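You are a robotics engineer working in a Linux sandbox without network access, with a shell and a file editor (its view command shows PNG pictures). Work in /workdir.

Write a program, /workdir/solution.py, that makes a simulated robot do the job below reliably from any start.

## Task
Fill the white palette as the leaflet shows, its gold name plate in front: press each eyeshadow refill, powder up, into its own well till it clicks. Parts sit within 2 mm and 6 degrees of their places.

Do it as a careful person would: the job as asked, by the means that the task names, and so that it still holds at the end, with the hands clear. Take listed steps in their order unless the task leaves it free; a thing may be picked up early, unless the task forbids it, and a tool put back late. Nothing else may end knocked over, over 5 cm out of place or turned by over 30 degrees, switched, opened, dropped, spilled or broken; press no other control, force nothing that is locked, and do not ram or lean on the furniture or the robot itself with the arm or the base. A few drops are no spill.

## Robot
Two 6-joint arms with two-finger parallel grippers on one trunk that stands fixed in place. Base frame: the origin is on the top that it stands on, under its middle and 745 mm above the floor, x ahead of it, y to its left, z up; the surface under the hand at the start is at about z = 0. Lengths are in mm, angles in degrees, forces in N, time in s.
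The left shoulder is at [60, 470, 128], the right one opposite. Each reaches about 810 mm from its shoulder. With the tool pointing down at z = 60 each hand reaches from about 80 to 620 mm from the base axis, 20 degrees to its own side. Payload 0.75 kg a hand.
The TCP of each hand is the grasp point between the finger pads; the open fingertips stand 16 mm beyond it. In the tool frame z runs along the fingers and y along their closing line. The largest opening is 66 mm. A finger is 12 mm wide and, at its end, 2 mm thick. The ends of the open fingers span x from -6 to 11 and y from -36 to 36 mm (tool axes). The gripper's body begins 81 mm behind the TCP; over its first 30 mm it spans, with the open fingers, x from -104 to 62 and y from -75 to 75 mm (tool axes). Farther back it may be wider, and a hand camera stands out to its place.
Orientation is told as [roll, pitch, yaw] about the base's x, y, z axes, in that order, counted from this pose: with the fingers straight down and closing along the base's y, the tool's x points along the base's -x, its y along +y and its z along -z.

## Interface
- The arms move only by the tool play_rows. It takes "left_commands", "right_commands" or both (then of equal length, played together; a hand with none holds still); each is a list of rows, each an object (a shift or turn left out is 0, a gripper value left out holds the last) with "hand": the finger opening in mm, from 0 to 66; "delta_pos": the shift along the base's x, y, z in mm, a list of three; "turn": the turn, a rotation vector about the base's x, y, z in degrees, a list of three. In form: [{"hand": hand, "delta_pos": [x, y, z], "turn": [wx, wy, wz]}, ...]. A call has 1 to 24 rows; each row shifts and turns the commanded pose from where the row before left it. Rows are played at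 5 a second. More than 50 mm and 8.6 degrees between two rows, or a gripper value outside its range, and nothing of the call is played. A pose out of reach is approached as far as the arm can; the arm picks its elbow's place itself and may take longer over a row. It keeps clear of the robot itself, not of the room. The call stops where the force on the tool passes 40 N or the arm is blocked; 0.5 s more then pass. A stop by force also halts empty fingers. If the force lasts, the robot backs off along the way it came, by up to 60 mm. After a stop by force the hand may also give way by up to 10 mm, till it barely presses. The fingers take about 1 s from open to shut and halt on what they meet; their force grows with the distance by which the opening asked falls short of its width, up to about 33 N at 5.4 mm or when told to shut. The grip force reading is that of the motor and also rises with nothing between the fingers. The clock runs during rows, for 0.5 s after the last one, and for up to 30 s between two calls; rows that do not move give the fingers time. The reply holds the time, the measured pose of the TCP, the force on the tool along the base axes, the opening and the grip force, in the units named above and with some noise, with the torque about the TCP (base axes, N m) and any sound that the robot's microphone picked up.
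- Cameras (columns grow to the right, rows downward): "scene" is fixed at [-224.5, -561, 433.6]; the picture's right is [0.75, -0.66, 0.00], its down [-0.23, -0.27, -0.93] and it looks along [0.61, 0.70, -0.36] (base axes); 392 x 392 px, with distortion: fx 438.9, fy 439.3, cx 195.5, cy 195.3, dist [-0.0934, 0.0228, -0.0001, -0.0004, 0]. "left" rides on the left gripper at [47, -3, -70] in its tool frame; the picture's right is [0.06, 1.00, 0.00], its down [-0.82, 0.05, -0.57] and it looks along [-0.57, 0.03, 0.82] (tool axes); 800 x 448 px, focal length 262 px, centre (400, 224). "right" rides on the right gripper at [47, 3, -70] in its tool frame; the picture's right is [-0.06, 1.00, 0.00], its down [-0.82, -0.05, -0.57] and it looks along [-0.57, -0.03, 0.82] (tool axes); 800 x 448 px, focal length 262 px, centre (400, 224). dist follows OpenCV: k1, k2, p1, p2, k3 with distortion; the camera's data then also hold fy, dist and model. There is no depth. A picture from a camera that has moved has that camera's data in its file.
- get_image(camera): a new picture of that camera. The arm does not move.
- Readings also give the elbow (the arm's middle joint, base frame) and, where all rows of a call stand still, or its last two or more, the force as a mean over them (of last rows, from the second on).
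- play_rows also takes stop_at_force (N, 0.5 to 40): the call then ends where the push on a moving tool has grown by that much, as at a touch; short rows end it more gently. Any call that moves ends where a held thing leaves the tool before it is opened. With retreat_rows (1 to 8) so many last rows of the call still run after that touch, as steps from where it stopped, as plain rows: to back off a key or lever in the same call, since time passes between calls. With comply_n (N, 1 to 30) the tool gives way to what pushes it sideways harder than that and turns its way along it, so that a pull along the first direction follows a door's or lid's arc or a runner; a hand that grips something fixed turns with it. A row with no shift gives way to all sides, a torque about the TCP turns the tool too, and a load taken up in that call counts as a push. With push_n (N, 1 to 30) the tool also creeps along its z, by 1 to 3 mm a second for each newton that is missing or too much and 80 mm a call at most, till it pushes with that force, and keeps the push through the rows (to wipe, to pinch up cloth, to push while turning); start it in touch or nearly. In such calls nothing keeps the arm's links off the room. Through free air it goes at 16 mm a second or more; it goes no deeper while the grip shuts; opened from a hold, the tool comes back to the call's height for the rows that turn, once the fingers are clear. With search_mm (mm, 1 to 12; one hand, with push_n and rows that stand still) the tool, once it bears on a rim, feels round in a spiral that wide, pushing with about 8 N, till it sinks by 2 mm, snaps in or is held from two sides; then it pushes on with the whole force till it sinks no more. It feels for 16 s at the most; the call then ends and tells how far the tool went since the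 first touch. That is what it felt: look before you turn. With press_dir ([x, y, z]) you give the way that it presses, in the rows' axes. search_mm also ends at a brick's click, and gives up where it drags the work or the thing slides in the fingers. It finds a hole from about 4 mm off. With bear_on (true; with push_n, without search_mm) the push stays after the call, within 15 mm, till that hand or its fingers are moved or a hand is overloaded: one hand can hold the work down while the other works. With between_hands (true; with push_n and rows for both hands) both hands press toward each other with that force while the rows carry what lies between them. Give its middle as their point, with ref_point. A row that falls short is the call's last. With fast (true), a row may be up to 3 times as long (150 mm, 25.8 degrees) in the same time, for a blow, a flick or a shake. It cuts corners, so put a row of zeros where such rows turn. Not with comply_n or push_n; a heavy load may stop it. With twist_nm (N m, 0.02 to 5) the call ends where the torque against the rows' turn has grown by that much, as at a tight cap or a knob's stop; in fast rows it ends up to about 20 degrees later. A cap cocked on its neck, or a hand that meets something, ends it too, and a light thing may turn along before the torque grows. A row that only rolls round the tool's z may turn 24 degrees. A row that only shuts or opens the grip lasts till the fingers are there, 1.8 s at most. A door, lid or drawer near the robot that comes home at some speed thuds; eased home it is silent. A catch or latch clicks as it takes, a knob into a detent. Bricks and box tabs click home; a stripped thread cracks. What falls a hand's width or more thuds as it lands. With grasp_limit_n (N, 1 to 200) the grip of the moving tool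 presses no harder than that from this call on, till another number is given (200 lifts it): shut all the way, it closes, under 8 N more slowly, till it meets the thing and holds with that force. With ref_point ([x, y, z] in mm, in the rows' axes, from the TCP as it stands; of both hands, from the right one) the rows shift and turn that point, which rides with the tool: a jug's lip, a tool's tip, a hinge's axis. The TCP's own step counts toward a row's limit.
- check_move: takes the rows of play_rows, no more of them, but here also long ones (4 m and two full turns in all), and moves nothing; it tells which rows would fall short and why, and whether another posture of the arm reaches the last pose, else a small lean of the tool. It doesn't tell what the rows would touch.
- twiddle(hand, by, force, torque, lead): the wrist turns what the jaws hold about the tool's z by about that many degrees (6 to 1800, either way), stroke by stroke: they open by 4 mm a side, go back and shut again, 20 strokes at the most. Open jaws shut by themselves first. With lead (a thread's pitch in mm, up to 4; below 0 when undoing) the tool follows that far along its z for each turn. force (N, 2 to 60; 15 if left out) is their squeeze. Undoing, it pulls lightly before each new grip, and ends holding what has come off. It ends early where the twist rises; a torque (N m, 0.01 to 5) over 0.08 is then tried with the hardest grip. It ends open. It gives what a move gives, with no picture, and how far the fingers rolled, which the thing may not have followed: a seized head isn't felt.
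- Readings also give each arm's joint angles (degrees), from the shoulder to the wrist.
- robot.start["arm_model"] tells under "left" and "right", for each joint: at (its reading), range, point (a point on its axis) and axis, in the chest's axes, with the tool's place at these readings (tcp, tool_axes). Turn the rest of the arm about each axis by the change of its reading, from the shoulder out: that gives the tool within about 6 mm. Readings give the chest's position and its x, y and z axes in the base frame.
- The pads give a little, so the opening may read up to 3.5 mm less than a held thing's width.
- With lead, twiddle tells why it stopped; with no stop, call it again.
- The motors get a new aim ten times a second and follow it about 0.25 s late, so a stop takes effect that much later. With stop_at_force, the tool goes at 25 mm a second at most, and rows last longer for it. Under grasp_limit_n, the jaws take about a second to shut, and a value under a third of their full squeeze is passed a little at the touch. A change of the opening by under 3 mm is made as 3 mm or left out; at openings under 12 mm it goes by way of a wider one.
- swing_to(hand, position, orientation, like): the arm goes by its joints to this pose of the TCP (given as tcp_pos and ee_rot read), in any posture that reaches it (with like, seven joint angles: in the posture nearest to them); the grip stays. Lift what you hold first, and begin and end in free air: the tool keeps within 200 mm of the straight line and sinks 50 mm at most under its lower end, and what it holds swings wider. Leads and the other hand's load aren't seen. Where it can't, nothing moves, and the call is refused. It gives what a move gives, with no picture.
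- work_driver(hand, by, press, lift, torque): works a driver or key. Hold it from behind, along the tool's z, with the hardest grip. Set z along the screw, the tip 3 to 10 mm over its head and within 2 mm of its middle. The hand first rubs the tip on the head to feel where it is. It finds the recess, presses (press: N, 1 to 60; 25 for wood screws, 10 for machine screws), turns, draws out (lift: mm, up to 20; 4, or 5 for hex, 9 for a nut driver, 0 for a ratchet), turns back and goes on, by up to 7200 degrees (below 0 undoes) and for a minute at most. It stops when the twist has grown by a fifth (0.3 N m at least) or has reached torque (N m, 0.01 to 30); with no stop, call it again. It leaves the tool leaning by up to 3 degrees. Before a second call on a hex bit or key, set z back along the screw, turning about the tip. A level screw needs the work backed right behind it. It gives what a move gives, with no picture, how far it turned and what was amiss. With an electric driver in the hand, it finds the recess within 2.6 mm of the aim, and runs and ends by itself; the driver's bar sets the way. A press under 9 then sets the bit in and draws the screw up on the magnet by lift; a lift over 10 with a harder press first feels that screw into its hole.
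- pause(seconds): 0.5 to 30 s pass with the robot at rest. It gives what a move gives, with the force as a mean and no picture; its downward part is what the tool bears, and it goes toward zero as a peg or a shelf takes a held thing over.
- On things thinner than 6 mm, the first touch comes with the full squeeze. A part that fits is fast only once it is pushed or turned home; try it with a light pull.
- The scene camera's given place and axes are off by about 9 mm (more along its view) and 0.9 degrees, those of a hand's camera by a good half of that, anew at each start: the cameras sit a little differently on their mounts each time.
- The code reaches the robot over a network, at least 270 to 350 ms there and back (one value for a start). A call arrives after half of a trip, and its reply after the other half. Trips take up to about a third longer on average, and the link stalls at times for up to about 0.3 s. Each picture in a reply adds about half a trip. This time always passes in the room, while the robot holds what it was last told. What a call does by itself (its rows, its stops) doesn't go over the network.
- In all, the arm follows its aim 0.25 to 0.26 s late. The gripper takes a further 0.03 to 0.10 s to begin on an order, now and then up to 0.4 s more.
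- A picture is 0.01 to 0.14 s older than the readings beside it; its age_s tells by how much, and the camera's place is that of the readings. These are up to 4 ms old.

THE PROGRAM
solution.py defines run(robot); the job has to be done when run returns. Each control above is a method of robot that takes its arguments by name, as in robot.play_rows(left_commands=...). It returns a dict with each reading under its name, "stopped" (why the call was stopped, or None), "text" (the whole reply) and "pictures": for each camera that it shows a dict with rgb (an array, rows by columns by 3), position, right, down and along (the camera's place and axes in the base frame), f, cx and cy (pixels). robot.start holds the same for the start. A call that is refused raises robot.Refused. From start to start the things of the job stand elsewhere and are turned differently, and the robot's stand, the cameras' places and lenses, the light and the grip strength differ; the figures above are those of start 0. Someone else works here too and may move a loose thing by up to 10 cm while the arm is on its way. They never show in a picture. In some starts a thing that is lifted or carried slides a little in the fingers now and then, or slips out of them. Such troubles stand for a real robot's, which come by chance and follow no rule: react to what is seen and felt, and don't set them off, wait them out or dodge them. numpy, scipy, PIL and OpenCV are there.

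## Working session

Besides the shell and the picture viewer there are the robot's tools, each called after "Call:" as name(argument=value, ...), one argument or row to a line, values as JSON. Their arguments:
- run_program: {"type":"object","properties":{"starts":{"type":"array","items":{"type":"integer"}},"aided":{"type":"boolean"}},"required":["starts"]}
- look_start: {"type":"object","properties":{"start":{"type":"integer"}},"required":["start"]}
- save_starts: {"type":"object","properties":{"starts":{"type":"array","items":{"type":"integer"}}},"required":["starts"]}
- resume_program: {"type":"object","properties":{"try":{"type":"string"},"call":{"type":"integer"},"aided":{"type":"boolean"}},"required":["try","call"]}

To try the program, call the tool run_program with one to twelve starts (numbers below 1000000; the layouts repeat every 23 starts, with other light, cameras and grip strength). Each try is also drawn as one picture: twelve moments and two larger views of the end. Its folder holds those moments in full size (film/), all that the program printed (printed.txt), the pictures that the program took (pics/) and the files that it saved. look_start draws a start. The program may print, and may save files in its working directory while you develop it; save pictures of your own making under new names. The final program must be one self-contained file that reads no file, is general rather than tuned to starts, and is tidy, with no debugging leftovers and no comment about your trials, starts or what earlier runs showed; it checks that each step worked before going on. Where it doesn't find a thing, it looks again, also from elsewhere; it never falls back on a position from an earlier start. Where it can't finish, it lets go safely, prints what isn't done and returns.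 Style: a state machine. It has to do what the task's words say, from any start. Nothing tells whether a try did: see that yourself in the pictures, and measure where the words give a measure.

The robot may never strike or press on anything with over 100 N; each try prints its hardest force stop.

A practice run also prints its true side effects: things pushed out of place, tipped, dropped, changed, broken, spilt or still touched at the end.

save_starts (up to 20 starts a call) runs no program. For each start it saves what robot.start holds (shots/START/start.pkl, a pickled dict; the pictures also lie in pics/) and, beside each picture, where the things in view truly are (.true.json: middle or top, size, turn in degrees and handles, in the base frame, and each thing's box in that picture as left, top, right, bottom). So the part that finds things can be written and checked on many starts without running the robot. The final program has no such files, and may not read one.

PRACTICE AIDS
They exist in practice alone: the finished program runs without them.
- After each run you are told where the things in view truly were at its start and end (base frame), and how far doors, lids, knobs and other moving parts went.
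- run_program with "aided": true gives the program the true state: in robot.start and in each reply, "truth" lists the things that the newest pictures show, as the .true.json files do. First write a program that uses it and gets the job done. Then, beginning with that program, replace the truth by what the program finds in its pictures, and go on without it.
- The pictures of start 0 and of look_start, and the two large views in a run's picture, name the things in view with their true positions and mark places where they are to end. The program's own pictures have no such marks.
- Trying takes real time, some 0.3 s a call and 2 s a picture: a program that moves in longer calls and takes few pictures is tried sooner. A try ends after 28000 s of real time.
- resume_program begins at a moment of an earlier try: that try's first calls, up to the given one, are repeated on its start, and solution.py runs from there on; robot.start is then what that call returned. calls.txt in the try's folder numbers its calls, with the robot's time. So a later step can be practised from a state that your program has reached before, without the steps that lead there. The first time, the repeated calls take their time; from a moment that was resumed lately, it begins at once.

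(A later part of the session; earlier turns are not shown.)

```bash
cd /workdir; cat src/c_arm.py
```

```text
# ---------------------------------------------------------------- the arms

TRAVEL_HEIGHT = 60.0  # of the fingertips


class Trouble(Exception):
    """A step did not go as it should."""


def hand_at(point, heading=0.0, lean=0.0):
    """The tool's pose with its fingertips at the point, leaning toward its camera's side."""
    R = yawed(heading) @ turn([0, -lean, 0]) @ DOWN
    return pose(R, np.asarray(point, float) - R @ TIP)


def heading_of(hand):
    return yaw_of(hand @ pose(DOWN))


def at_least(hand, height):
    """The hand's pose, raised as far as it takes to have the fingertips at that height."""
    return raised(hand, max(0.0, height - apply(hand, TIP)[2]))


def eased(path):
    """The same path with steps that grow shorter toward its end, so that the arm does not swing past it."""
    left = np.cumsum(np.minimum(1, 0.2 * np.arange(len(path) + 4)))
    left = left[:np.searchsorted(left, len(path) - 1 - 1e-6) + 1]
    at = (len(path) - 1) * (1 - left[::-1] / left[-1])
    return np.transpose([np.interp(at, np.arange(len(path)), joint) for joint in path.T])


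class Kinematics:
    JOINTS = [0, 1, 3, 4, 5, 6]  # the third of the seven readings is fixed

    def __init__(self, start, side):
        model = {key: np.array(value) for key, value in start['arm_model'][side].items()}
        chest = pose(np.array(start['chest axes']).T, start['chest position'])
        self.at = model['at'][self.JOINTS]
        self.limits = model['range'][self.JOINTS]
        self.points = apply(chest, model['point'][self.JOINTS])
        self.axes = unit(model['axis'][self.JOINTS]) @ chest[:3, :3].T
        self.tool = chest @ pose(Rotation.from_matrix(model['tool_axes'].T).as_matrix(), model['tcp'])

    def forward(self, q):
        """The tool's pose and its Jacobian."""
        T, axes, points = np.eye(4), [], []
        for axis, point, R in zip(self.axes, self.points, turn(self.axes * (q - self.at)[:, None])):
            axes.append(T[:3, :3] @ axis)
            points.append(apply(T, point))
            T = T @ pose(R, point - R @ point)
        T = T @ self.tool
        return T, np.vstack([np.radians(np.cross(axes, T[:3, 3] - points)).T, np.transpose(axes)])

    def inverse(self, goal, q):
        """The joint angles near q that reach the goal, or None."""
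        q = np.array(q, float)
        for _ in range(20):
            T, J = self.forward(q)
            error = difference(goal, T)
            if abs(error).max() < 2e-3:
                return q
            step = np.linalg.solve(J.T @ J + 1e-4 * np.eye(6), J.T @ error)
            q += step * min(1, 20 / abs(step).max())
        return None


class Arm:
    """One arm with its camera. Poses in and out are true ones: the readings as corrected by what the camera saw.

    Friction lets each joint trail its aim, so every move aims that far beyond its goal.
    """
    LOAD_FRICTION, SAG = 0.0022, 0.0031  # of the shoulder, for each mm of reach

    def __init__(self, robot, side, sounds):
        self.robot, self.side, self.sounds = robot, side, sounds
        self.sign = 1 if side == 'left' else -1
        self.model = Kinematics(robot.start, side)
        self.shoulder = self.model.points[1]
        self.twist, self.shift = np.eye(3), np.zeros(3)
        self.friction = np.array([0.18, 0.2, 0.42, 0.18, 0.24, 0.22])
        self.take(robot.start)
        self.reset_aim()
        self.shut = False
        self.nominal = inv(View(robot.start['pictures'][side]).cam) @ self.read
        self.tool, self.tool_fit = self.nominal, 0.0  # the tool in its camera, and how well the fingers showed it

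    # ---- readings and pictures

    def take(self, reply):
        read = {key[len(self.side) + 1:]: value for key, value in reply.items() if key.startswith(self.side)}
        self.read = pose(Rotation.from_euler('xyz', read['ee_rot'], degrees=True).as_matrix() @ DOWN, read['tcp_pos'])
        angles = np.array(read['joint angles'])[Kinematics.JOINTS]
        self.q = self.model.inverse(self.read, angles)
        if self.q is None:
            self.q = angles
        self.opening = read['opening']
        self.listen(reply)

    def listen(self, reply):
        self.sounds += [text for text in reply.get('text', '').splitlines() if text.startswith('heard')]

    def corrected(self, read):
        return pose(self.twist @ read[:3, :3], read[:3, 3] + self.shift)

    def as_read(self, T):
        return pose(self.twist.T @ T[:3, :3], T[:3, 3] - self.shift)

    @property
    def now(self):
        return self.corrected(self.read)

    def look(self):
        reply = self.robot.get_image(camera=self.side)
        self.listen(reply)
        return self.view_of(reply)

    def view_of(self, reply):
        view = View(reply['pictures'][self.side])
        if self.tool_fit < 0.8 and self.opening > 60:
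            self.tool, self.tool_fit = max(find_fingers(view, self.nominal, self.opening),
                                           (self.tool, self.tool_fit), key=lambda fit: fit[1])
        view.hide_fingers(self.tool, self.opening)
        return self.place(view)

    def place(self, view):
        view.cam = self.now @ inv(self.tool)
        return view

    def level(self, view, palette):
        """Corrects tilt and height by the palette (camera frame), which lies flat. Returns its pose."""
        self.twist = turn(np.degrees(np.cross((view.cam @ palette)[:3, 2], [0, 0, 1]))) @ self.twist
        self.shift[2] += PALETTE_TOP - (self.place(view).cam @ palette)[2, 3]
        return self.place(view).cam @ palette

    # ---- reach

    def bearing(self, T):
        """The direction from the shoulder to the pose."""
        x, y, _ = T[:3, 3] - self.shoulder
        return np.degrees(np.arctan2(y, x))

    def roll(self, hand):
        return wrap(heading_of(hand) - self.bearing(hand))

    def solve(self, goal, q):
        """The joint angles for a pose that is within reach, or None."""
        q = self.model.inverse(self.as_read(goal), q)
        if q is None or q[2] < 8 or (q < self.model.limits[:, 0] + 3).any() or (q > self.model.limits[:, 1] - 3).any():
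            return None
        return q

    def strain(self, *goals):
        """How awkward the worst of the poses is; infinite for a nearly straight arm or a wound-up wrist."""
        worst = 0.0
        for goal in goals:
            seed = [-self.sign * self.bearing(goal), 30, 50, 0, 100, self.sign * self.roll(goal)]
            q = self.solve(goal, seed) if abs(seed[5]) < 140 else None
            if q is None or q[2] < 26:
                return np.inf
            worst = max(worst, max(0, 48 - q[2]) / 15 + (q[5] / 110) ** 2)
        return worst

    def path(self, goals, step):
        """The joint angles on the way through the goals. The way arcs round the shoulder, so it stays within reach."""
        T, path = self.now, [self.q]
        for goal in goals:
            swing = self.bearing(goal) - self.bearing(T)
            spin = swing + self.roll(goal) - self.roll(T)
            rest = turn_of(yawed(-spin) @ goal[:3, :3] @ T[:3, :3].T)
            a, b = T[:3, 3] - self.shoulder, yawed(-swing) @ (goal[:3, 3] - self.shoulder)
            count = 1 + int(max(norm(goal[:3, 3] - T[:3, 3]) / step, (abs(spin) / 1.5 + norm(rest)) / min(3.8, step / 2)))
            for part in np.arange(1, count + 1) / count:
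                point = self.shoulder + yawed(swing * part) @ (a + (b - a) * part)
                path.append(self.solve(pose(yawed(spin * part) @ turn(rest * part) @ T[:3, :3], point), path[-1]))
                if path[-1] is None:
                    raise Trouble(f'the {self.side} arm cannot reach {goal[:3, 3].round()}')
            T = goal

    # ---- moves

    def aim_for(self, q, ways=0):
        """What the joints must aim at to be at q while each turns that way (from -1 to 1)."""
        load = np.eye(6)[1] * norm((self.model.forward(q)[0][:3, 3] - self.shoulder)[:2])
        return q + ways * (self.friction + self.LOAD_FRICTION * load) - self.SAG * load

    def reset_aim(self):
        self.aim, self.moves = self.aim_for(self.q), 0

    def learn(self, start, ways):
        """Where the joints came to rest tells what they aim at and how much friction they have."""
        slid = (self.q - start) * ways > 0.15
        stuck = np.clip(self.aim, self.aim_for(self.q, -1), self.aim_for(self.q, 1))
        surprise = np.where(slid, self.aim_for(self.q, ways), stuck) - self.aim
        self.moves += 1
        self.aim = self.aim + surprise * max(0.3, 1 / self.moves)
        self.friction -= 0.05 * slid * ways * np.clip(surprise, -0.6, 0.6)

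    def play(self, rows):
        for k in range(0, len(rows), 24):
            try:
                reply = self.robot.play_rows(**{self.side + '_commands': rows[k:k + 24]})
            except self.robot.Refused as refusal:
                self.reset_aim()
                raise Trouble(f'a move was refused: {refusal}')
            self.take(reply)
            if reply['stopped'] or 'now the measured one' in reply['text']:
                self.reset_aim()
                raise Trouble(f"the {self.side} arm stopped: {reply['stopped'] or 'it fell short'}")

    def rows_to(self, aims):
        """The rows that lead the joints' aims through these, each within a row's limits."""
        poses, rows = [self.model.forward(aim)[0] for aim in (self.aim, *aims)], []
        for a, b in zip(poses, poses[1:]):
            step = difference(b, a)
            count = 1 + int(max(norm(step[:3]) / 45, norm(step[3:]) / 8))
            rows += [{'delta_pos': (step[:3] / count).tolist(), 'turn': (step[3:] / count).tolist()}] * count
        return rows

    def move(self, *goals, step=22.0, opening=None, down=False):
        """Moves through the goals. With down, the hand is meant to bear on something and the shoulder keeps leaning."""
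        path = self.path(goals, step)
        ways = np.clip(np.diff(path, axis=0) / 0.15, -1, 1)
        if down:
            ways[:, 1] = 1
        aims = np.array([self.aim_for(q, way) for q, way in zip(path, np.r_[ways[:1], ways])])
        if step > 3:
            aims = eased(aims)
        rows = self.rows_to(aims)
        if opening is not None:
            rows[0], self.shut = {**rows[0], 'hand': float(opening)}, False
        self.aim = aims[-1]
        self.play(rows)
        if not down:
            self.learn(path[0], ways[-1])

    def lower_to(self, goal, step, above, below):
        """Comes down to the goal, and again if it ends more than that above or below it."""
        self.move(goal, step=step)
        for _ in range(2):
            height = self.now[2, 3] - goal[2, 3]
            if height < -below:
                self.move(raised(goal, 10), step=step)
            if not -below <= height <= above:
                self.move(goal, step=step)

    def grip(self, opening):
        self.shut = opening == 0
        self.play([{'hand': float(opening)}, {}, {}])

    def rise(self, height=TRAVEL_HEIGHT):
        """Lifts the fingertips to that height; a stretched arm draws back as it does."""
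        lift = height - apply(self.now, TIP)[2]
        if lift > 8:
            goal = raised(self.now, lift)
            q = self.solve(goal, self.q)
            if q is None or q[2] < 20:
                goal[:3, 3] += 0.6 * lift * unit((self.shoulder - goal[:3, 3]) * [1, 1, 0])
            self.move(goal, step=10)

    def travel(self, goal, opening=None):
        """Goes to the goal above all that lies on the board."""
        way = [goal]
        if norm(difference(goal, self.now)[[0, 1, 5]]) > 25:
            self.rise()
            way = [at_least(goal, TRAVEL_HEIGHT)] + way * int(apply(goal, TIP)[2] < TRAVEL_HEIGHT)
        self.move(*way, step=28, opening=opening)

    def park(self):
        """Goes up and out to its own side."""
        goal = hand_at(self.shoulder * [1, 1, 0] + [240, -20 * self.sign, 170])
        if norm(goal[:3, 3] - self.now[:3, 3]) > 60:
            self.travel(goal)
```

```bash
cd /workdir; cat src/d_job.py
```

```text
# ---------------------------------------------------------------- planning a carry

LEANS = {0: 0.0, 12: 0.5, 24: 1.6, 33: 4.0}  # a leaning hand reaches farther, at that cost
RELAY_COST = 3.0  # of setting a refill down for the other hand
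GRIP_DEPTH = 5.5  # of the fingertips below the powder
SEAT = pose(t=[0, 0, STANDS_OUT])
QUARTERS = [pose(yawed(angle)) for angle in (0, 90, 180, 270)]

# The refill goes in tilted, its lowest corner first, and slides into the well's corner, which sets it right.
# Each stage gives how far that corner is short of the well's corner and how high it is above the palette.
TILT = 9.0
OVER, NEAR, DIP, IN = [(15, 36)], [(13, 25), (9, 13)], [(5.5, -2.5)], [(2.5, -4.5), (-0.5, -6), (-2, -9.2)]


def grasp(refill, lean):
    return refill @ hand_at([0, 0, -GRIP_DEPTH], 0, lean)


def between_fingers(held):
    """A refill's pose in the tool frame once the fingers have centred and squared it."""
    pitch = np.degrees(np.arctan2(-held[0, 2], -held[2, 2]))
    return pose(turn([0, pitch, 0]) @ DOWN, held[:3, 3] * [1, 0, 1])


def insertion(arm, well, held, stages):
    """The hand's poses at these stages. The leading corner is the one farthest from the shoulder."""
    away = np.r_[np.sign((well[:3, 3] - arm.shoulder) @ well[:3, :2]), 0]
    R = turn(TILT * np.cross([0, 0, 1], away))
    corner = R @ (15 * away - [0, 0, REFILL_HEIGHT])
    return [well @ pose(R, (WELL_HALF - short) * away + [0, 0, height] - corner) @ inv(held) for short, height in stages]


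def cheapest(options):
    return min(options, key=lambda option: option[0], default=(np.inf, None))


def way_into(arm, well, held):
    """The cost and the pose of the well, counted from the side from which the arm fills it best."""
    def strain(side):
        over, down = insertion(arm, side, held, OVER + IN[-1:])
        return arm.strain(over, down, raised(down, 25))

    return cheapest((strain(well @ Q), well @ Q) for Q in QUARTERS)


def way_onto(arm, spots, held):
    """The cost and the pose of the first of the spots on which the arm can set its refill down."""
    for spot in spots:
        cost, place = cheapest((arm.strain(raised(spot @ Q, 40) @ inv(held)), spot @ Q) for Q in QUARTERS)
        if cost < np.inf:
            return cost, place
    return np.inf, None


def finger_room(hand, opening, obstacles):
    """How far the open fingers stay from the obstacles, each a top's pose with its half sizes."""
    outline = [[x, side * (opening / 2 + y), z] for x in (-3, 3, 9) for side in (-1, 1) for y, z in ((0, 16), (2, 16), (6, 9))]
    points = apply(hand, outline)
    return min(gap(T, half, points[points[:, 2] < T[2, 3] - 1]).min(initial=20) for T, half in obstacles)


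@dataclass
class Pick:
    arm: Arm
    refill: np.ndarray  # counted from the side that the hand faces
    lean: float
    opening: float
    relay: bool


# ---------------------------------------------------------------- the job

FACING = -90.0  # the palette's yaw with its name plate toward the robot
WALL_GRIPS = [hand_at([0, -15, -5], 0), hand_at([0, -15, -5], 180), hand_at([23, 7, -5], 90), hand_at([-23, 7, -5], -90)]
POSTS = [(230, 170, 170), (290, 20, 170), (370, 190, 160), (200, 60, 190), (300, 130, 150), (220, 290, 170), (380, 300, 160)]
MOST_TRIES = 10
MOST_TROUBLES = 40


class Job:
    """The state machine. Each state is a method that returns the next one; any Trouble leads to recover."""

    def __init__(self, robot):
        self.robot = robot
        self.sounds = []
        self.arms = [Arm(robot, side, self.sounds) for side in ('right', 'left')]
        self.arm = self.arms[0]  # the one at work
        self.leaflet = None  # the printed shade for each well
        self.misprint = {}  # for each well, how its refill's shade differs from the printed one
        self.palette = None
        self.loose = {}  # for each well, the last sighting of its refill
        self.filled = set()  # the wells that hold their refills
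        self.clicked = set()
        self.given_up = {}
        self.k = None  # the number of the well at hand
        self.last_place = None  # of its refill
        self.pick = None
        self.held = None  # the pose, in the tool frame, of what the hand holds
        self.hold = None
        self.tries = Counter()

    def run(self):
        state = self.begin
        while state:
            try:
                state = state()
            except Trouble as trouble:
                print(f'{state.__name__}: {trouble}')
                state = self.recover if self.may_try('troubles', MOST_TROUBLES) else None
        self.finish()

    def may_try(self, what, most):
        self.tries[what] += 1
        return self.tries[what] <= most

    def use(self, arm):
        """Clears the way for that arm."""
        for other in self.arms:
            if other is not arm:
                self.arm = other
                other.park()
        self.arm = arm

    # ---- what is known and seen

    def well(self, k):
        return self.palette @ pose(t=WELLS[k])

    def shades(self):
        return self.leaflet + (np.median(list(self.misprint.values()), 0) if len(self.misprint) > 2 else 0)

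    def well_for(self, tint):
        """The well to which a refill of that shade belongs, or None."""
        unlike = unlikeness(tint, self.shades())
        return int(unlike.argmin()) if unlike.min() < 1.4 else None

    def obstacles(self):
        refills = [s.pose for k, s in self.loose.items() if k != self.k] + [self.well(k) @ SEAT for k in self.filled]
        return [(self.palette, PALETTE_HALF)] + [(T, 15.0) for T in refills]

    def free_spots(self):
        """Clear places among the things on the board, those nearest to both arms first."""
        things = self.obstacles() + [(self.last_place, 15.0)]
        corners = np.vstack([apply(T, CORNERS * np.r_[half * np.ones(2), 0]) for T, half in things])
        low, high = corners.min(0) + 20, corners.max(0) - 20
        points = grid(np.arange(low[0], high[0], 8), np.arange(low[1], high[1], 8), [BOARD_TOP + REFILL_HEIGHT]).reshape(-1, 3)
        room = np.min([gap(T, half, points) for T, half in things[:-1]], 0)
        reach = np.max([norm(points - arm.shoulder, axis=1) for arm in self.arms], 0)
        best = np.argsort(reach + 8 * np.maximum(0, 38 - room))
        return [pose(self.palette[:3, :3], points[n]) for n in best[room[best] > 24][:60:6]]

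    def look(self):
        view = self.arm.look()
        if self.held is not None:
            view.hidden = view.hidden_with([self.arm.tool @ self.held])
        return view

    def see_palette(self, view):
        astray = {self.k} if self.held is None and self.k not in self.loose else set()
        T = find_palette(view, self.filled, set(range(len(WELLS))) - self.filled - astray, self.palette)
        if T is not None:
            self.palette = self.arm.level(view, T)
        return T is not None

    def take_stock(self, view):
        """Notes all that the view shows: the leaflet, the palette and the refills."""
        if self.leaflet is None:
            self.leaflet = read_leaflet(view)
        palette_seen = self.see_palette(view)
        if self.palette is None or self.leaflet is None:
            return
        overview = Overview(view, self.palette)
        for sighting in sorted(overview.on_board(), key=lambda s: s.clearness):
            k = self.well_for(sighting.shade)
            if k is not None and k not in self.filled:
                self.loose[k] = sighting
                self.misprint[k] = sighting.shade - self.leaflet[k]
        if self.k is None or self.k in self.loose or self.k in self.filled or self.held is not None:
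            return
        if palette_seen and self.lies_in_well(view, self.k) and self.tries['press', self.k] < 2:
            self.filled.add(self.k)
            return
        for sighting in sorted(overview.astray(self.shades()[self.k]), key=lambda s: s.clearness):
            if self.well_for(sighting.shade) == self.k:
                self.loose[self.k] = sighting

    def lies_in_well(self, view, k):
        """Whether the view shows the right refill in that well, powder up."""
        seat = self.well(k) @ SEAT
        T, clearness = measure_refill(view, [seat], 4, FLAT, whole=False)
        tint = shade(np.median(powder_colours(view, T), 0), Overview(view, self.palette).ground(seat[:3, 3]))
        return clearness > Overview.CLEAR and norm((T - seat)[:2, 3]) < 3 and unlikeness(tint, self.shades()).argmin() == k

    def holds_refill(self):
        return self.arm.shut and 25 < self.arm.opening < 34

    def heard_click(self):
        return any('snap' in sound for sound in self.sounds)

    def check_hold(self, view):
        """Follows the refill where it has slid in the fingers. Returns whether it is still held well."""
        if not self.holds_refill():
            raise Trouble('the refill is no longer in the fingers')
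        T = self.hold.follow(view)
        if T is None:
            return False
        self.held = between_fingers(inv(self.arm.tool) @ T)
        slide = difference(self.held, inv(grasp(np.eye(4), self.pick.lean)))
        return norm(slide[:3]) < 9 and norm(slide[3:]) < 15

    def plan(self, arms):
        """The best way for one of the arms to take the refill at hand, or None."""
        sighting, obstacles, spots = self.loose[self.k], self.obstacles(), self.free_spots()
        options = []
        for arm, lean in itertools.product(arms, LEANS):
            held = inv(grasp(np.eye(4), lean))
            direct = way_into(arm, self.well(self.k), held)[0] if sighting.flat else np.inf
            relay = way_onto(arm, spots[:1], held)[0] + RELAY_COST
            for refill in (sighting.pose @ Q for Q in QUARTERS):
                hand = grasp(refill, lean)
                cost = LEANS[lean] + min(direct, relay) + arm.strain(hand, raised(hand, 75))
                for opening, tight in ((44, 0), (38, 0.6)):
                    crowding = max(0, 7 - finger_room(hand, opening, obstacles)) / 2
                    options.append((cost + tight + crowding, Pick(arm, refill, lean, opening, relay < direct)))
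        cost, pick = cheapest(options)
        return pick if cost < np.inf else None

    # ---- states: getting ready

    def begin(self):
        for self.arm in self.arms:
            self.take_stock(self.arm.view_of(self.robot.start))
        return self.survey

    def posts(self):
        """The places from which to look about: above where a refill was lost, then on both sides of the palette."""
        if self.last_place is not None:
            for turned, height in ((0, 100), (70, 120), (-70, 120)):
                point = np.r_[self.last_place[:2, 3], height]
                hands = [hand_at(point, self.arm.bearing(self.last_place) + turned, lean) for lean in LEANS]
                yield from [(self.arm, hand) for hand in hands if self.arm.strain(hand) < np.inf][:1]
        middle = np.mean([arm.now[1, 3] for arm in self.arms])
        if self.palette is None:
            yield self.arms[int(middle > 0)], hand_at([240, middle, 170])
        for (x, aside, z), arm in itertools.product(POSTS, self.arms):
            yield arm, hand_at([x, (middle if self.palette is None else self.palette[1, 3]) + arm.sign * aside, z])

    def survey(self):
        """Looks from one place after another until all that is missing has been seen."""
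        wanted = set(range(len(WELLS))) - self.filled if self.k is None else {self.k}
        for arm, hand in self.posts():
            if arm.strain(hand) < np.inf:
                self.use(arm)
                arm.travel(hand, opening=66)
                self.take_stock(self.look())
                if wanted <= self.filled | set(self.loose):
                    return self.choose
        if self.leaflet is None or self.palette is None:
            print('The palette or its leaflet was not found.')
            return None
        if self.k is not None and not self.may_try(('survey', self.k), 1):
            self.given_up[self.k] = 'its refill was not found'
        return self.choose

    def choose(self):
        """Takes the first well of the leaflet's order that is not done."""
        if self.heard_click():
            self.filled.add(self.k)
            self.clicked.add(self.k)
        self.sounds.clear()
        if abs(wrap(yaw_of(self.palette) - FACING)) > 11 and not self.filled and self.may_try('turn', 4):
            return self.turn_palette
        k = next((k for k in range(len(WELLS)) if k not in self.clicked and k not in self.given_up), None)
        if k != self.k:
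            self.k, self.last_place = k, None
        if k is None:
            return self.inspect
        if not self.may_try(k, MOST_TRIES):
            self.given_up[k] = 'its refill did not click in after many tries'
            return self.choose
        return self.press if k in self.filled else self.locate if k in self.loose else self.survey

    def turn_palette(self):
        """Lifts the empty palette by a wall between two wells and sets it down with its name plate in front."""
        def ease(arm, hand):
            return arm.strain(self.palette @ hand, raised(self.place_for_palette() @ hand, 30)), (arm, hand)

        cost, (arm, hand) = cheapest(itertools.starmap(ease, itertools.product(self.arms, WALL_GRIPS)))
        if cost == np.inf:
            raise Trouble('the palette is out of reach')
        self.use(arm)
        for height in (90, 30):
            arm.travel(raised(self.palette @ hand, height), opening=32)
            before = self.palette
            if not self.see_palette(self.look()) or norm(difference(self.palette, before)) > height / 2:
                return self.survey
        arm.move(raised(self.palette @ hand, 12), step=6)
        arm.move(self.palette @ hand, step=5)
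        arm.grip(0)
        if not 11 < arm.opening < 19:
            raise Trouble("the fingers missed the palette's wall")
        self.held = inv(arm.now) @ self.palette
        start, end = arm.now, self.place_for_palette() @ inv(self.held)
        arm.move(raised(start, 22), raised(end, 22), step=10)
        self.palette = arm.now @ self.held
        self.let_go(PALETTE_TOP)
        arm.rise(110)
        return self.choose if self.see_palette(self.look()) else self.survey

    def place_for_palette(self):
        """The palette facing the robot where it is, or just beside that where refills are in the way."""
        refills = np.array([s.pose[:3, 3] for s in self.loose.values()]).reshape(-1, 3)
        shifts = grid(*[np.arange(-24, 25, 8)] * 2, [0]).reshape(-1, 3)
        places = [pose(yawed(FACING), self.palette[:3, 3] + shift) for shift in shifts]
        return cheapest((norm(shift) / 3 - gap(T, PALETTE_HALF, refills).min(initial=50), T) for shift, T in zip(shifts, places))[1]

    # ---- states: one refill

    def locate(self):
        """Looks at the refill from above, with the hand that is to take it."""
        self.last_place = self.loose[self.k].pose
        self.pick = self.plan(self.arms)
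        del self.loose[self.k]
        if self.pick is None:
            raise Trouble('the refill or its well is out of reach')
        self.use(self.pick.arm)
        self.arm.travel(raised(grasp(self.pick.refill, self.pick.lean), 75), opening=self.pick.opening)
        self.take_stock(self.look())
        if self.k not in self.loose or norm((self.loose[self.k].pose - self.last_place)[:2, 3]) > 35:
            return self.choose
        self.last_place = self.loose[self.k].pose
        self.pick = self.plan([self.arm])
        return self.take_refill if self.pick else self.choose

    def take_refill(self):
        arm, pick, flat = self.arm, self.pick, self.loose.pop(self.k).flat

        def measure(view, refill, radius):
            refill, clearness = measure_refill(view, turned_a_little(refill), radius, CLOSE_BY if flat else ANYHOW, flat)
            if clearness < Overview.CLEAR:
                raise Trouble('the refill is not where it was')
            return refill

        arm.travel(raised(grasp(pick.refill, pick.lean), 28), opening=pick.opening)
        refill = measure(self.look(), pick.refill, 10)
        hand = grasp(refill, pick.lean)
        arm.move(raised(hand, 13), step=6)
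        arm.lower_to(hand, step=5, above=1.8, below=2.2)
        arm.grip(0)
        if not self.holds_refill():
            raise Trouble('the fingers missed the refill')
        view = self.look()
        refill = measure(view, refill, 7)
        self.held, self.hold = between_fingers(inv(arm.now) @ refill), Hold(view, inv(view.cam) @ refill)
        arm.rise()
        return self.set_down if pick.relay else self.carry

    def set_down(self):
        """Lays the refill on a clear spot of the board, for the other hand or a better grip."""
        arm = self.arm
        for last in (False, True):
            spot = way_onto(arm, self.free_spots(), self.held)[1]
            if spot is None:
                raise Trouble('there is no clear spot within reach')
            arm.travel(raised(spot, 14 if last else 40) @ inv(self.held))
            if not last:
                view = self.look()
                self.take_stock(view)
                self.check_hold(view)
        self.last_place = spot
        self.let_go(spot[2, 3])
        arm.rise()
        self.loose[self.k] = Sighting(spot, self.shades()[self.k], 0.0, True)
        return self.choose

    def carry(self):
        """Brings the refill, tilted, to just above its well."""
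        arm = self.arm
        cost, well = way_into(arm, self.well(self.k), self.held)
        if cost == np.inf or not self.may_try(('carry', self.k, self.tries[self.k]), 3):
            return self.set_down
        for stages, off in ((OVER, 25), (NEAR, 8)):
            goals = insertion(arm, well, self.held, stages)
            arm.travel(*goals) if stages is OVER else arm.move(*goals, step=5)
            view = self.look()
            if not self.see_palette(view):
                return self.seek_palette
            if not self.check_hold(view):
                return self.set_down
            well = squared_up(self.well(self.k), yaw_of(well))
            if norm(difference(insertion(arm, well, self.held, stages)[-1], arm.now)[:2]) > off:
                arm.rise()
                return self.carry
        return self.insert

    def seek_palette(self):
        """Looks for the palette from higher up, the refill in hand."""
        self.arm.rise()
        self.arm.move(hand_at([self.palette[0, 3] - 40, self.palette[1, 3] + 60 * self.arm.sign, 140]))
        return self.carry if self.see_palette(self.look()) else self.set_down

    def insert(self):
        arm = self.arm

        def in_well():
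            return inv(squared_up(self.well(self.k), yaw_of(arm.now @ self.held))) @ arm.now @ self.held

        def depth():
            """Of the two corners beside the leading one: they stay on the rim unless the refill is in."""
            return -np.sort(apply(in_well(), 15 * CORNERS - [0, 0, REFILL_HEIGHT])[:, 2])[1:3].mean()

        def is_in():
            aside = norm(in_well()[:2, 3])
            return aside < 7 and depth() > (0.8 if aside > 4.5 else -0.3)

        well = squared_up(self.well(self.k), yaw_of(arm.now @ self.held))
        dip, *goals = insertion(arm, well, self.held, DIP + IN)
        arm.lower_to(dip, step=2.5, above=1.5, below=np.inf)
        arm.move(*goals, step=2.5, down=True)
        if depth() < 1.5:
            arm.move(raised(goals[-1], -2), step=2.5, down=True)
        view = self.look()
        if self.see_palette(view) and self.check_hold(view) and is_in() or self.heard_click():
            self.last_place = self.well(self.k)
            self.held = None
            arm.grip(39)
            self.filled.add(self.k)
            arm.rise(50)
            return self.press
        arm.rise()
        return self.carry

    def press(self):
        """Presses on the refill's rim with both fingertips until it clicks."""
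        def ease(arm, Q, lean):
            hand = Q @ hand_at([0, 0, 0], 0, lean)
            change = 1 if arm is not self.arm else abs(wrap(heading_of(self.well(self.k) @ hand) - heading_of(arm.now))) / 150
            return arm.strain(raised(self.well(self.k) @ hand, 35)) + LEANS[lean] + 2 * change, (arm, hand)

        cost, (arm, hand) = cheapest(itertools.starmap(ease, itertools.product(self.arms, QUARTERS, LEANS)))
        if cost == np.inf:
            raise Trouble('the well is out of reach')
        self.use(arm)
        arm.travel(raised(self.well(self.k) @ hand, 24), opening=25)
        view = self.look()
        self.last_place = self.well(self.k)
        if not self.see_palette(view) or not self.lies_in_well(view, self.k) or not self.may_try(('press', self.k), 2):
            self.filled.remove(self.k)
            return self.choose
        if norm((self.well(self.k) - self.last_place)[:2, 3]) > 15:
            return self.choose
        hand = self.well(self.k) @ hand
        arm.move(raised(hand, 11), step=4)
        arm.move(raised(hand, -3 * self.tries['press', self.k]), step=2.5, down=True)
        arm.rise()
        return self.choose

    # ---- states: troubles and the end

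    def let_go(self, height):
        """Lowers what the hand holds until its top is at that height, and opens the fingers a little."""
        above = (self.arm.now @ self.held)[2, 3] - height
        self.held = None
        self.arm.move(raised(self.arm.now, -above - 1), step=4)
        self.arm.grip(self.arm.opening + 12)

    def recover(self):
        """Keeps a refill that is still in the fingers; else frees the hand, so that it can look again."""
        if self.held is not None:
            self.arm.grip(0)
            if self.holds_refill() and self.may_try(('keep', self.k), 3):
                self.arm.rise()
                return self.set_down
        self.free_hand()
        return self.survey if self.k is None else self.choose

    def free_hand(self):
        arm = self.arm
        if self.held is not None:
            self.last_place = arm.now @ self.held
            if arm.opening > 5:
                self.let_go(PALETTE_TOP if arm.opening < 20 else BOARD_TOP + REFILL_HEIGHT)
            self.held = None
        elif arm.shut:
            arm.grip(min(66, arm.opening + 12))
        arm.rise()

    def inspect(self):
        """Looks at the palette from above; a well that does not show its refill is taken up again."""
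        unseen = set(self.clicked)
        for arm, hand in self.posts_over_palette():
            self.use(arm)
            arm.travel(hand, opening=66)
            view = self.look()
            if self.see_palette(view):
                unseen = {k for k in unseen if not self.lies_in_well(view, k)}
            if not unseen:
                break
        for k in unseen:
            self.given_up[k] = 'its refill clicked, but does not show in place'
        return None

    def posts_over_palette(self):
        x, y, _ = self.palette[:3, 3]
        posts = [(arm, hand_at([x + ahead, y + arm.sign * 20, 130])) for ahead in (-20, 30) for arm in self.arms]
        return sorted((post for post in posts if post[0].strain(post[1]) < np.inf), key=lambda post: post[0] is not self.arm)

    def finish(self):
        for step in (self.free_hand, *(arm.park for arm in self.arms)):
            try:
                step()
            except Trouble as trouble:
                print(f'finish: {trouble}')
        for k in range(len(WELLS)):
            if k in self.given_up or k not in self.clicked:
                print(f"Not done: well {k + 1}, {self.given_up.get(k, 'it was not reached')}.")
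        if self.palette is not None and abs(wrap(yaw_of(self.palette) - FACING)) > 30:
            print("Not done: the palette's name plate is not in front.")
        if len(self.clicked) == len(WELLS) and not self.given_up:
            print('All refills have clicked into their wells.')


def run(robot):
    Job(robot).run()
```

```bash
cd /workdir; ls runs | tail -20; cat dev/sm.sh; cat dev/spy.py; cat dev/t40.py; cat dev/p44.sh; cat dev/t44.py
```

```text
019_start56
019_start64
019_start74
020_start2
020_start8
021_start10
021_start19
021_start8
022_start1
022_start13
022_start18
022_start19
022_start4
022_start7
023_start34
023_start36
023_start39
023_start40
023_start46
023_start58
#!/bin/sh
# short state summary of runs
for r in "$@"; do echo "== $r"; python3 - "$r" <<'PY'
import sys,re
out=[];last=None
for l in open(f'/workdir/runs/{sys.argv[1]}/trace.txt'):
    m=re.match(r'\[(\d+) (\d+)s\] (\w+) (\w*) (\w+)',l)
    if m:
        if m[4]!=last: out.append(f'\n{m[4]}[{m[1]}]:'); last=m[4]
        out.append({'take_refill':'take','locate':'loc','insert':'ins'}.get(m[3],m[3].upper() if m[3] not in('carry','press') else m[3])+('' if m[3] not in('take_refill','press') else '/'+m[5][0]))
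    elif 'TROUBLE' in l or 'REFUSED' in l: out.append('<'+l.strip()[:110]+'>')
    elif 'heard' in l: out.append(re.search(r"heard: ([^']*)",l)[1])
    elif re.match(r'\s+pal \d+ False',l): out.append('nopal'+l.split()[1])
    elif re.match(r'\s+hold False',l): out.append('NOHOLD')
    elif re.match(r'\s+lies \w+ False',l): out.append('nolies')
    elif re.match(r'\s+plan \(',l):
        p=l.split('(')[1].replace("'",'').replace(')','').split(', '); s=f'({p[2]},{p[3]}{p[4].strip()[:1]})'
        if out[-1][0]=='(': out[-1]=s
        else: out.append(s)
print(' '.join(out))
PY
done


# ================= practice only: logging =================
import pickle, time, traceback
np.set_printoptions(precision=1, suppress=True, linewidth=200)
NAMES = 'gold pink cream purple red orange black brown teal'.split()
LOG = open('trace.txt', 'w')
REPLIES = []
TRUTH = {}
def note(*a):
    print(*a, file=LOG, flush=True)
class Spy:
    def __init__(s, r):
        s.r = r; s.start = r.start; s.Refused = r.Refused; s.n = 0; s.t = 0; s.hook = None
        s.keep(r.start); pickle.dump(r.start, open('start.pkl', 'wb'))
    def keep(s, rep):
        for t in rep.get('truth', []): TRUTH[t['name']] = t
    def __getattr__(s, n):
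        def f(**k):
            if s.hook: k = s.hook(n, k) or k
            try: rep = getattr(s.r, n)(**k)
            except s.Refused as e:
                note('   REFUSED', e); raise
            s.n += 1; s.t = rep.get('t', s.t)
            REPLIES.append((n, k, {**rep, 'pictures': {c: {a: b for a, b in p.items() if a != 'rgb'} for c, p in rep.get('pictures', {}).items()}}))
            heard = [l for l in rep['text'].splitlines() if l.startswith('heard')]
            if heard or rep.get('stopped'): note('   call', s.n, n, heard, rep.get('stopped'))
            if n == 'get_image': s.keep(rep)
            return rep
        return f
def _wrap(name, after):
    old = getattr(Job, name)
    def f(self, *a, **k):
        r = old(self, *a, **k); after(self, r, *a); return r
    f.__name__ = name; setattr(Job, name, f)
def _state(name):
    old = getattr(Job, name)
    def f(self):
        note(f'[{self.robot.n} {self.robot.t:.0f}s] {name}', NAMES[self.k] if self.k is not None else '', self.arm.side)
        try: return old(self)
        except Trouble as e:
            note('   TROUBLE', e); raise
    f.__name__ = name; setattr(Job, name, f)
for _n in 'begin survey turn_palette locate take_refill set_down carry seek_palette insert press recover inspect finish'.split():
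    if hasattr(Job, _n): _state(_n)
def _tr(self):
    t = TRUTH.get(NAMES[self.k] + ' eyeshadow refill') if self.k is not None else None
    return t and (t['centre'], t['yaw'], t['tilt'])
def _pal(self, r, v):
    t = TRUTH.get('white refill palette')
    note('     pal', self.robot.n, r and (self.palette[:2, 3], round(yaw_of(self.palette), 1), turn_of(self.arm.twist)[:2], round(self.arm.shift[2], 1)), 'true', t and (t['centre'], t['yaw']))
_wrap('see_palette', _pal)
_wrap('take_stock', lambda self, r, v: note('     stock', {NAMES[k]: tuple(s.pose[:3 - s.flat, 3].round().astype(int).tolist()) for k, s in self.loose.items()}, 'true', _tr(self)))
_wrap('plan', lambda self, p, a: note('     plan', p and (p.arm.side, round(yaw_of(p.refill)), p.lean, p.opening, 'relay' * int(p.relay))))
_wrap('lies_in_well', lambda self, r, v, k: note('     lies', NAMES[k], r, _tr(self)))
def _hold(self, r, v):
    X = inv(squared_up(self.well(self.k), yaw_of(self.arm.now @ self.held))) @ self.arm.now @ self.held
    note('     hold', r, difference(self.held, inv(grasp(np.eye(4), self.pick.lean))), 'at', X[:3, 3], turn_of(X[:3, :3]), 'z', np.sort(apply(X, 15 * CORNERS - [0, 0, 13])[:, 2])[:3], self.arm.opening)
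_wrap('check_hold', _hold)
def run(robot):
    spy = Spy(robot); t0 = time.process_time()
    try:
        job = Job(spy)
        if 'inject' in globals(): inject(job, spy)
        job.run()
        print('calls', spy.n, 't', round(spy.t), 'cpu', round(time.process_time() - t0))
    except Exception:
        note(traceback.format_exc()); raise
    finally:
        pickle.dump(REPLIES, open('replies.pkl', 'wb'))
import re,sys,numpy as np
np.set_printoptions(precision=1,suppress=True,linewidth=200)
R=[]
num=lambda s:[float(x) for x in re.findall(r'-?\d+\.?\d*',s)]
for run in sys.argv[1:]:
    st=None; cur=None
    for l in open(f'/workdir/runs/{run}/trace.txt'):
        l=l.replace('np.float64','')
        m=re.match(r'\[(\d+) (\d+)s\] (\w+) (\w*) (\w+)',l)
        if m:
            st=m[3]; n=m[1]; name=m[4]; continue
        if ' plan (' in l: lean=int(l.split(', ')[2])
        if ' pal ' in l and 'true (' in l: pal=np.array(num(l.split('true')[1])[:2])
        if ' hold ' in l:
            v=num(l)
            if st=='carry': pre=v; pal0=pal
            if st=='insert': cur=dict(run=run,n=n,name=name,lean=lean,pre=pre,post=v,pal0=pal0,pal1=pal,tilt=None); R.append(cur)
        if ' lies ' in l and st=='press' and cur and cur['tilt'] is None: cur['tilt']=num(l)[-1]; cur['pal2']=pal
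for r in R: r['eff']=5.5-r['pre'][2]+5*np.sin(np.radians(r['lean']))
R.sort(key=lambda r:r['eff'])
for r in R:
    d=-np.mean(r['post'][13:15]); dp=r['post'][4]-r['pre'][4]
    if '-a' in sys.argv or r['tilt']!=0 or d<1 or abs(dp)>2 or r['eff']>9.3 or r['eff']<4.8: print(r['run'],r['n'],r['name'],r['lean'],'depth %.1f eff %.1f x %.1f'%(5.5-r['pre'][2],r['eff'],r['pre'][0]),'dpitch %.1f in %.1f aside %.1f'%(dp,d,np.hypot(*r['post'][6:8])),'tilt',r['tilt'],'drag %.0f'%np.linalg.norm(r['pal1']-r['pal0']),'%.0f'%np.linalg.norm(r['pal2']-r['pal1']) if 'pal2' in r else '')
for lean in(0,12,24):
    S=[r for r in R if r['lean']==lean]
    if S: print(lean,len(S),'depth',np.percentile([5.5-r['pre'][2] for r in S],[0,10,50,90,100]),'x',np.percentile([r['pre'][0] for r in S],[0,10,50,90,100]),'in',np.percentile([-np.mean(r['post'][13:15]) for r in S],[0,10,50,90,100]))
python3 t44.py lv0.pkl > /tmp/a 2>&1 & python3 t44.py lv1.pkl >/tmp/b 2>&1; wait; cat /tmp/a /tmp/b
from u2 import *
S=[];t0=time.time();tot=0;bad=[];extra=[]
for l in pickle.load(open(sys.argv[1],'rb')):
    v=lv(l); O=Overview(v,l['palette']); found=O.on_board(); n=l['n']; run=l['run']
    C=[np.r_[t['centre'][:2],22] for name in names for t in [l['truth'].get(name+' eyeshadow refill')] if t]
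    for s in found:
        if norm(np.array(C)-s.pose[:3,3],axis=1).min()>30 and unlikeness(s.shade,l['shades']).min()<1.4: extra.append((run[4:],n,names[unlikeness(s.shade,l['shades']).argmin()],s.pose[:2,3].round().tolist(),round(float(s.clearness),2)))
    for k,name in enumerate(names):
        t=l['truth'].get(name+' eyeshadow refill')
        if not t or t['centre'][2]>17 or k in l['filled']: continue
        c=np.r_[t['centre'][:2],22]
        if not v.shows(v.project(inv(v.cam)@pose(t=c),28*CORNERS),v.hidden).all() and not (k==l['k'] and l['state']=='locate' and norm(apply(l['now'],TIP)[:2]-c[:2])<30): continue
        if norm(c-v.cam[:3,3])>350: continue
        m=[s for s in found if norm(s.pose[:3,3]-c)<22]; tot+=1
        if m and unlikeness(m[0].shade,l['shades']).argmin()==k and abs(wrap(yaw_of(m[0].pose)-t['yaw'],90))<9: S.append(m[0].clearness)
        else: bad.append(f"{run[9:]}/{n}{name}{'!'*(k==l['k'])}{' WRONG' if m else ''}")
print(len(S),tot,'%.0fs'%(time.time()-t0),np.percentile(S,[0,2,10,50,90]),bad,'extra',extra)
```

```bash
cd /workdir/dev; sh sm.sh 023_start39 023_start36; python3 t40.py 021_* 2>&1 | tail -3; cat replay.py
```

```text
== 023_start39

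[0]: BEGIN nopal0 SURVEY 
gold[6]: loc (0,44) nopal8 (0,44) take/l carry ins press/l snap 
pink[30]: loc (0,44) take/l carry ins press/l snap 
cream[53]: loc (0,44r) take/r SET_DOWN loc (0,44) take/l carry ins press/l snap 
purple[93]: loc (24,44) nopal96 (24,44) take/l carry ins press/l press/l press/l SURVEY loc (0,44r) nolies (0,44r) take/l SET_DOWN nopal140 loc (0,44) nopal146 (0,44) take/l carry ins press/l SURVEY loc (0,44r) take/l SET_DOWN nopal179 loc (0,44) nopal185 (0,44) take/l carry ins press/l SURVEY 
red[207]: loc (0,44) take/l carry ins press/l snap 
orange[230]: loc (0,44) nopal232 (0,44) take/l carry ins press/l snap 
black[253]: loc (0,44) take/l carry ins press/l snap 
brown[276]: loc (12,44) nopal278 (12,44) take/l carry ins press/l snap 
teal[300]: loc (0,44) nopal302 (0,44) take/l carry ins press/l snap 
[323]: INSPECT nolies FINISH
== 023_start36

[0]: BEGIN nopal0 SURVEY 
gold[6]: loc (0,44) take/r carry ins press/r snap 
pink[30]: loc (12,44) nopal32 (12,44) take/r carry ins press/r snap 
cream[54]: loc (12,44) take/r carry ins press/r snap 
purple[77]: loc (0,44) take/r carry ins press/r snap 
red[100]: loc (24,44) nopal102 (24,44) take/r carry ins press/r snap 
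orange[123]: loc (24,44) take/l carry ins press/l snap 
black[148]: loc (24,44) nopal152 (24,44) take/r carry ins press/r snap 
brown[174]: loc (0,44) nopal176 (0,44) take/r carry ins press/r snap 
teal[198]: loc (12,44) take/l carry ins press/l snap 
[222]: INSPECT FINISH
    for l in open(f'/workdir/runs/{run}/trace.txt'):
             ~~~~^^^^^^^^^^^^^^^^^^^^^^^^^^^^^^^^^^
FileNotFoundError: [Errno 2] No such file or directory: '/workdir/runs/021_*/trace.txt'
"""replay.py RUN: replays the run's own solution.py on its recorded replies and saves the state at each look -> RUN/looks.pkl"""
import sys,pickle,os,cv2,glob,copy,tempfile
d=os.path.abspath(sys.argv[1]); os.chdir(tempfile.mkdtemp())
src=open(d+'/solution.py').read().split('# ================= practice only')[0]
exec(compile(src,'sol','exec'))
reps=pickle.load(open(d+'/replies.pkl','rb'))
FILES=sorted(glob.glob(d+'/pics/*.png'),key=lambda f:int(os.path.basename(f).split('_')[0]))[3:]
class R:
    start=pickle.load(open(d+'/start.pkl','rb')); n=0; truth={}
    class Refused(Exception): pass
    def play_rows(s,**k):
        rows=list(k.values())[0]
        if any(norm(r.get('delta_pos',0))>50 or norm(r.get('turn',0))>8.6 for r in rows):
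            print([(round(norm(r['delta_pos'])),round(norm(r['turn']),1)) for r in rows]); raise s.Refused('x')
        n,kk,rep=reps[s.n]; s.n+=1; assert n=='play_rows'; return rep
    def get_image(s,camera):
        n,kk,rep=reps[s.n]; s.n+=1; assert n=='get_image'
        s.file=FILES.pop(0)
        rep=copy.deepcopy(rep); rep['pictures'][camera]['rgb']=cv2.imread(s.file)[...,::-1]; s.truth.update({t['name']:t for t in rep.get('truth',[])}); return rep
r=R(); J=Job(r); looks=[]; old=Job.look
def look(self):
    v=old(self)
    looks.append(dict(n=r.n,state=sys._getframe(1).f_code.co_name,file=r.file,f=v.f,centre=v.centre,cam=v.cam,tool=self.arm.tool,opening=self.arm.opening,palette=self.palette,filled=set(self.filled),held=self.held,k=self.k,truth=dict(r.truth),now=self.arm.now,shades=None if self.leaflet is None else self.shades(),lean=self.pick and self.pick.lean))
    return v
Job.look=look
moves=[]; om=Arm.move
def move(self,*goals,**k):
    try: path=self.path(goals,k.get('step',22.))
    except Trouble: path=None
    om(self,*goals,**k); moves.append(dict(n=r.n,side=self.side,path=path,q=self.q,k=k,err=-difference(goals[-1],self.now),who=sys._getframe(1).f_code.co_name,held=J.held is not None))
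Arm.move=move
try: J.run()
finally: pickle.dump(moves,open(d+'/moves.pkl','wb')); pickle.dump(looks,open(d+'/looks.pkl','wb'))
```

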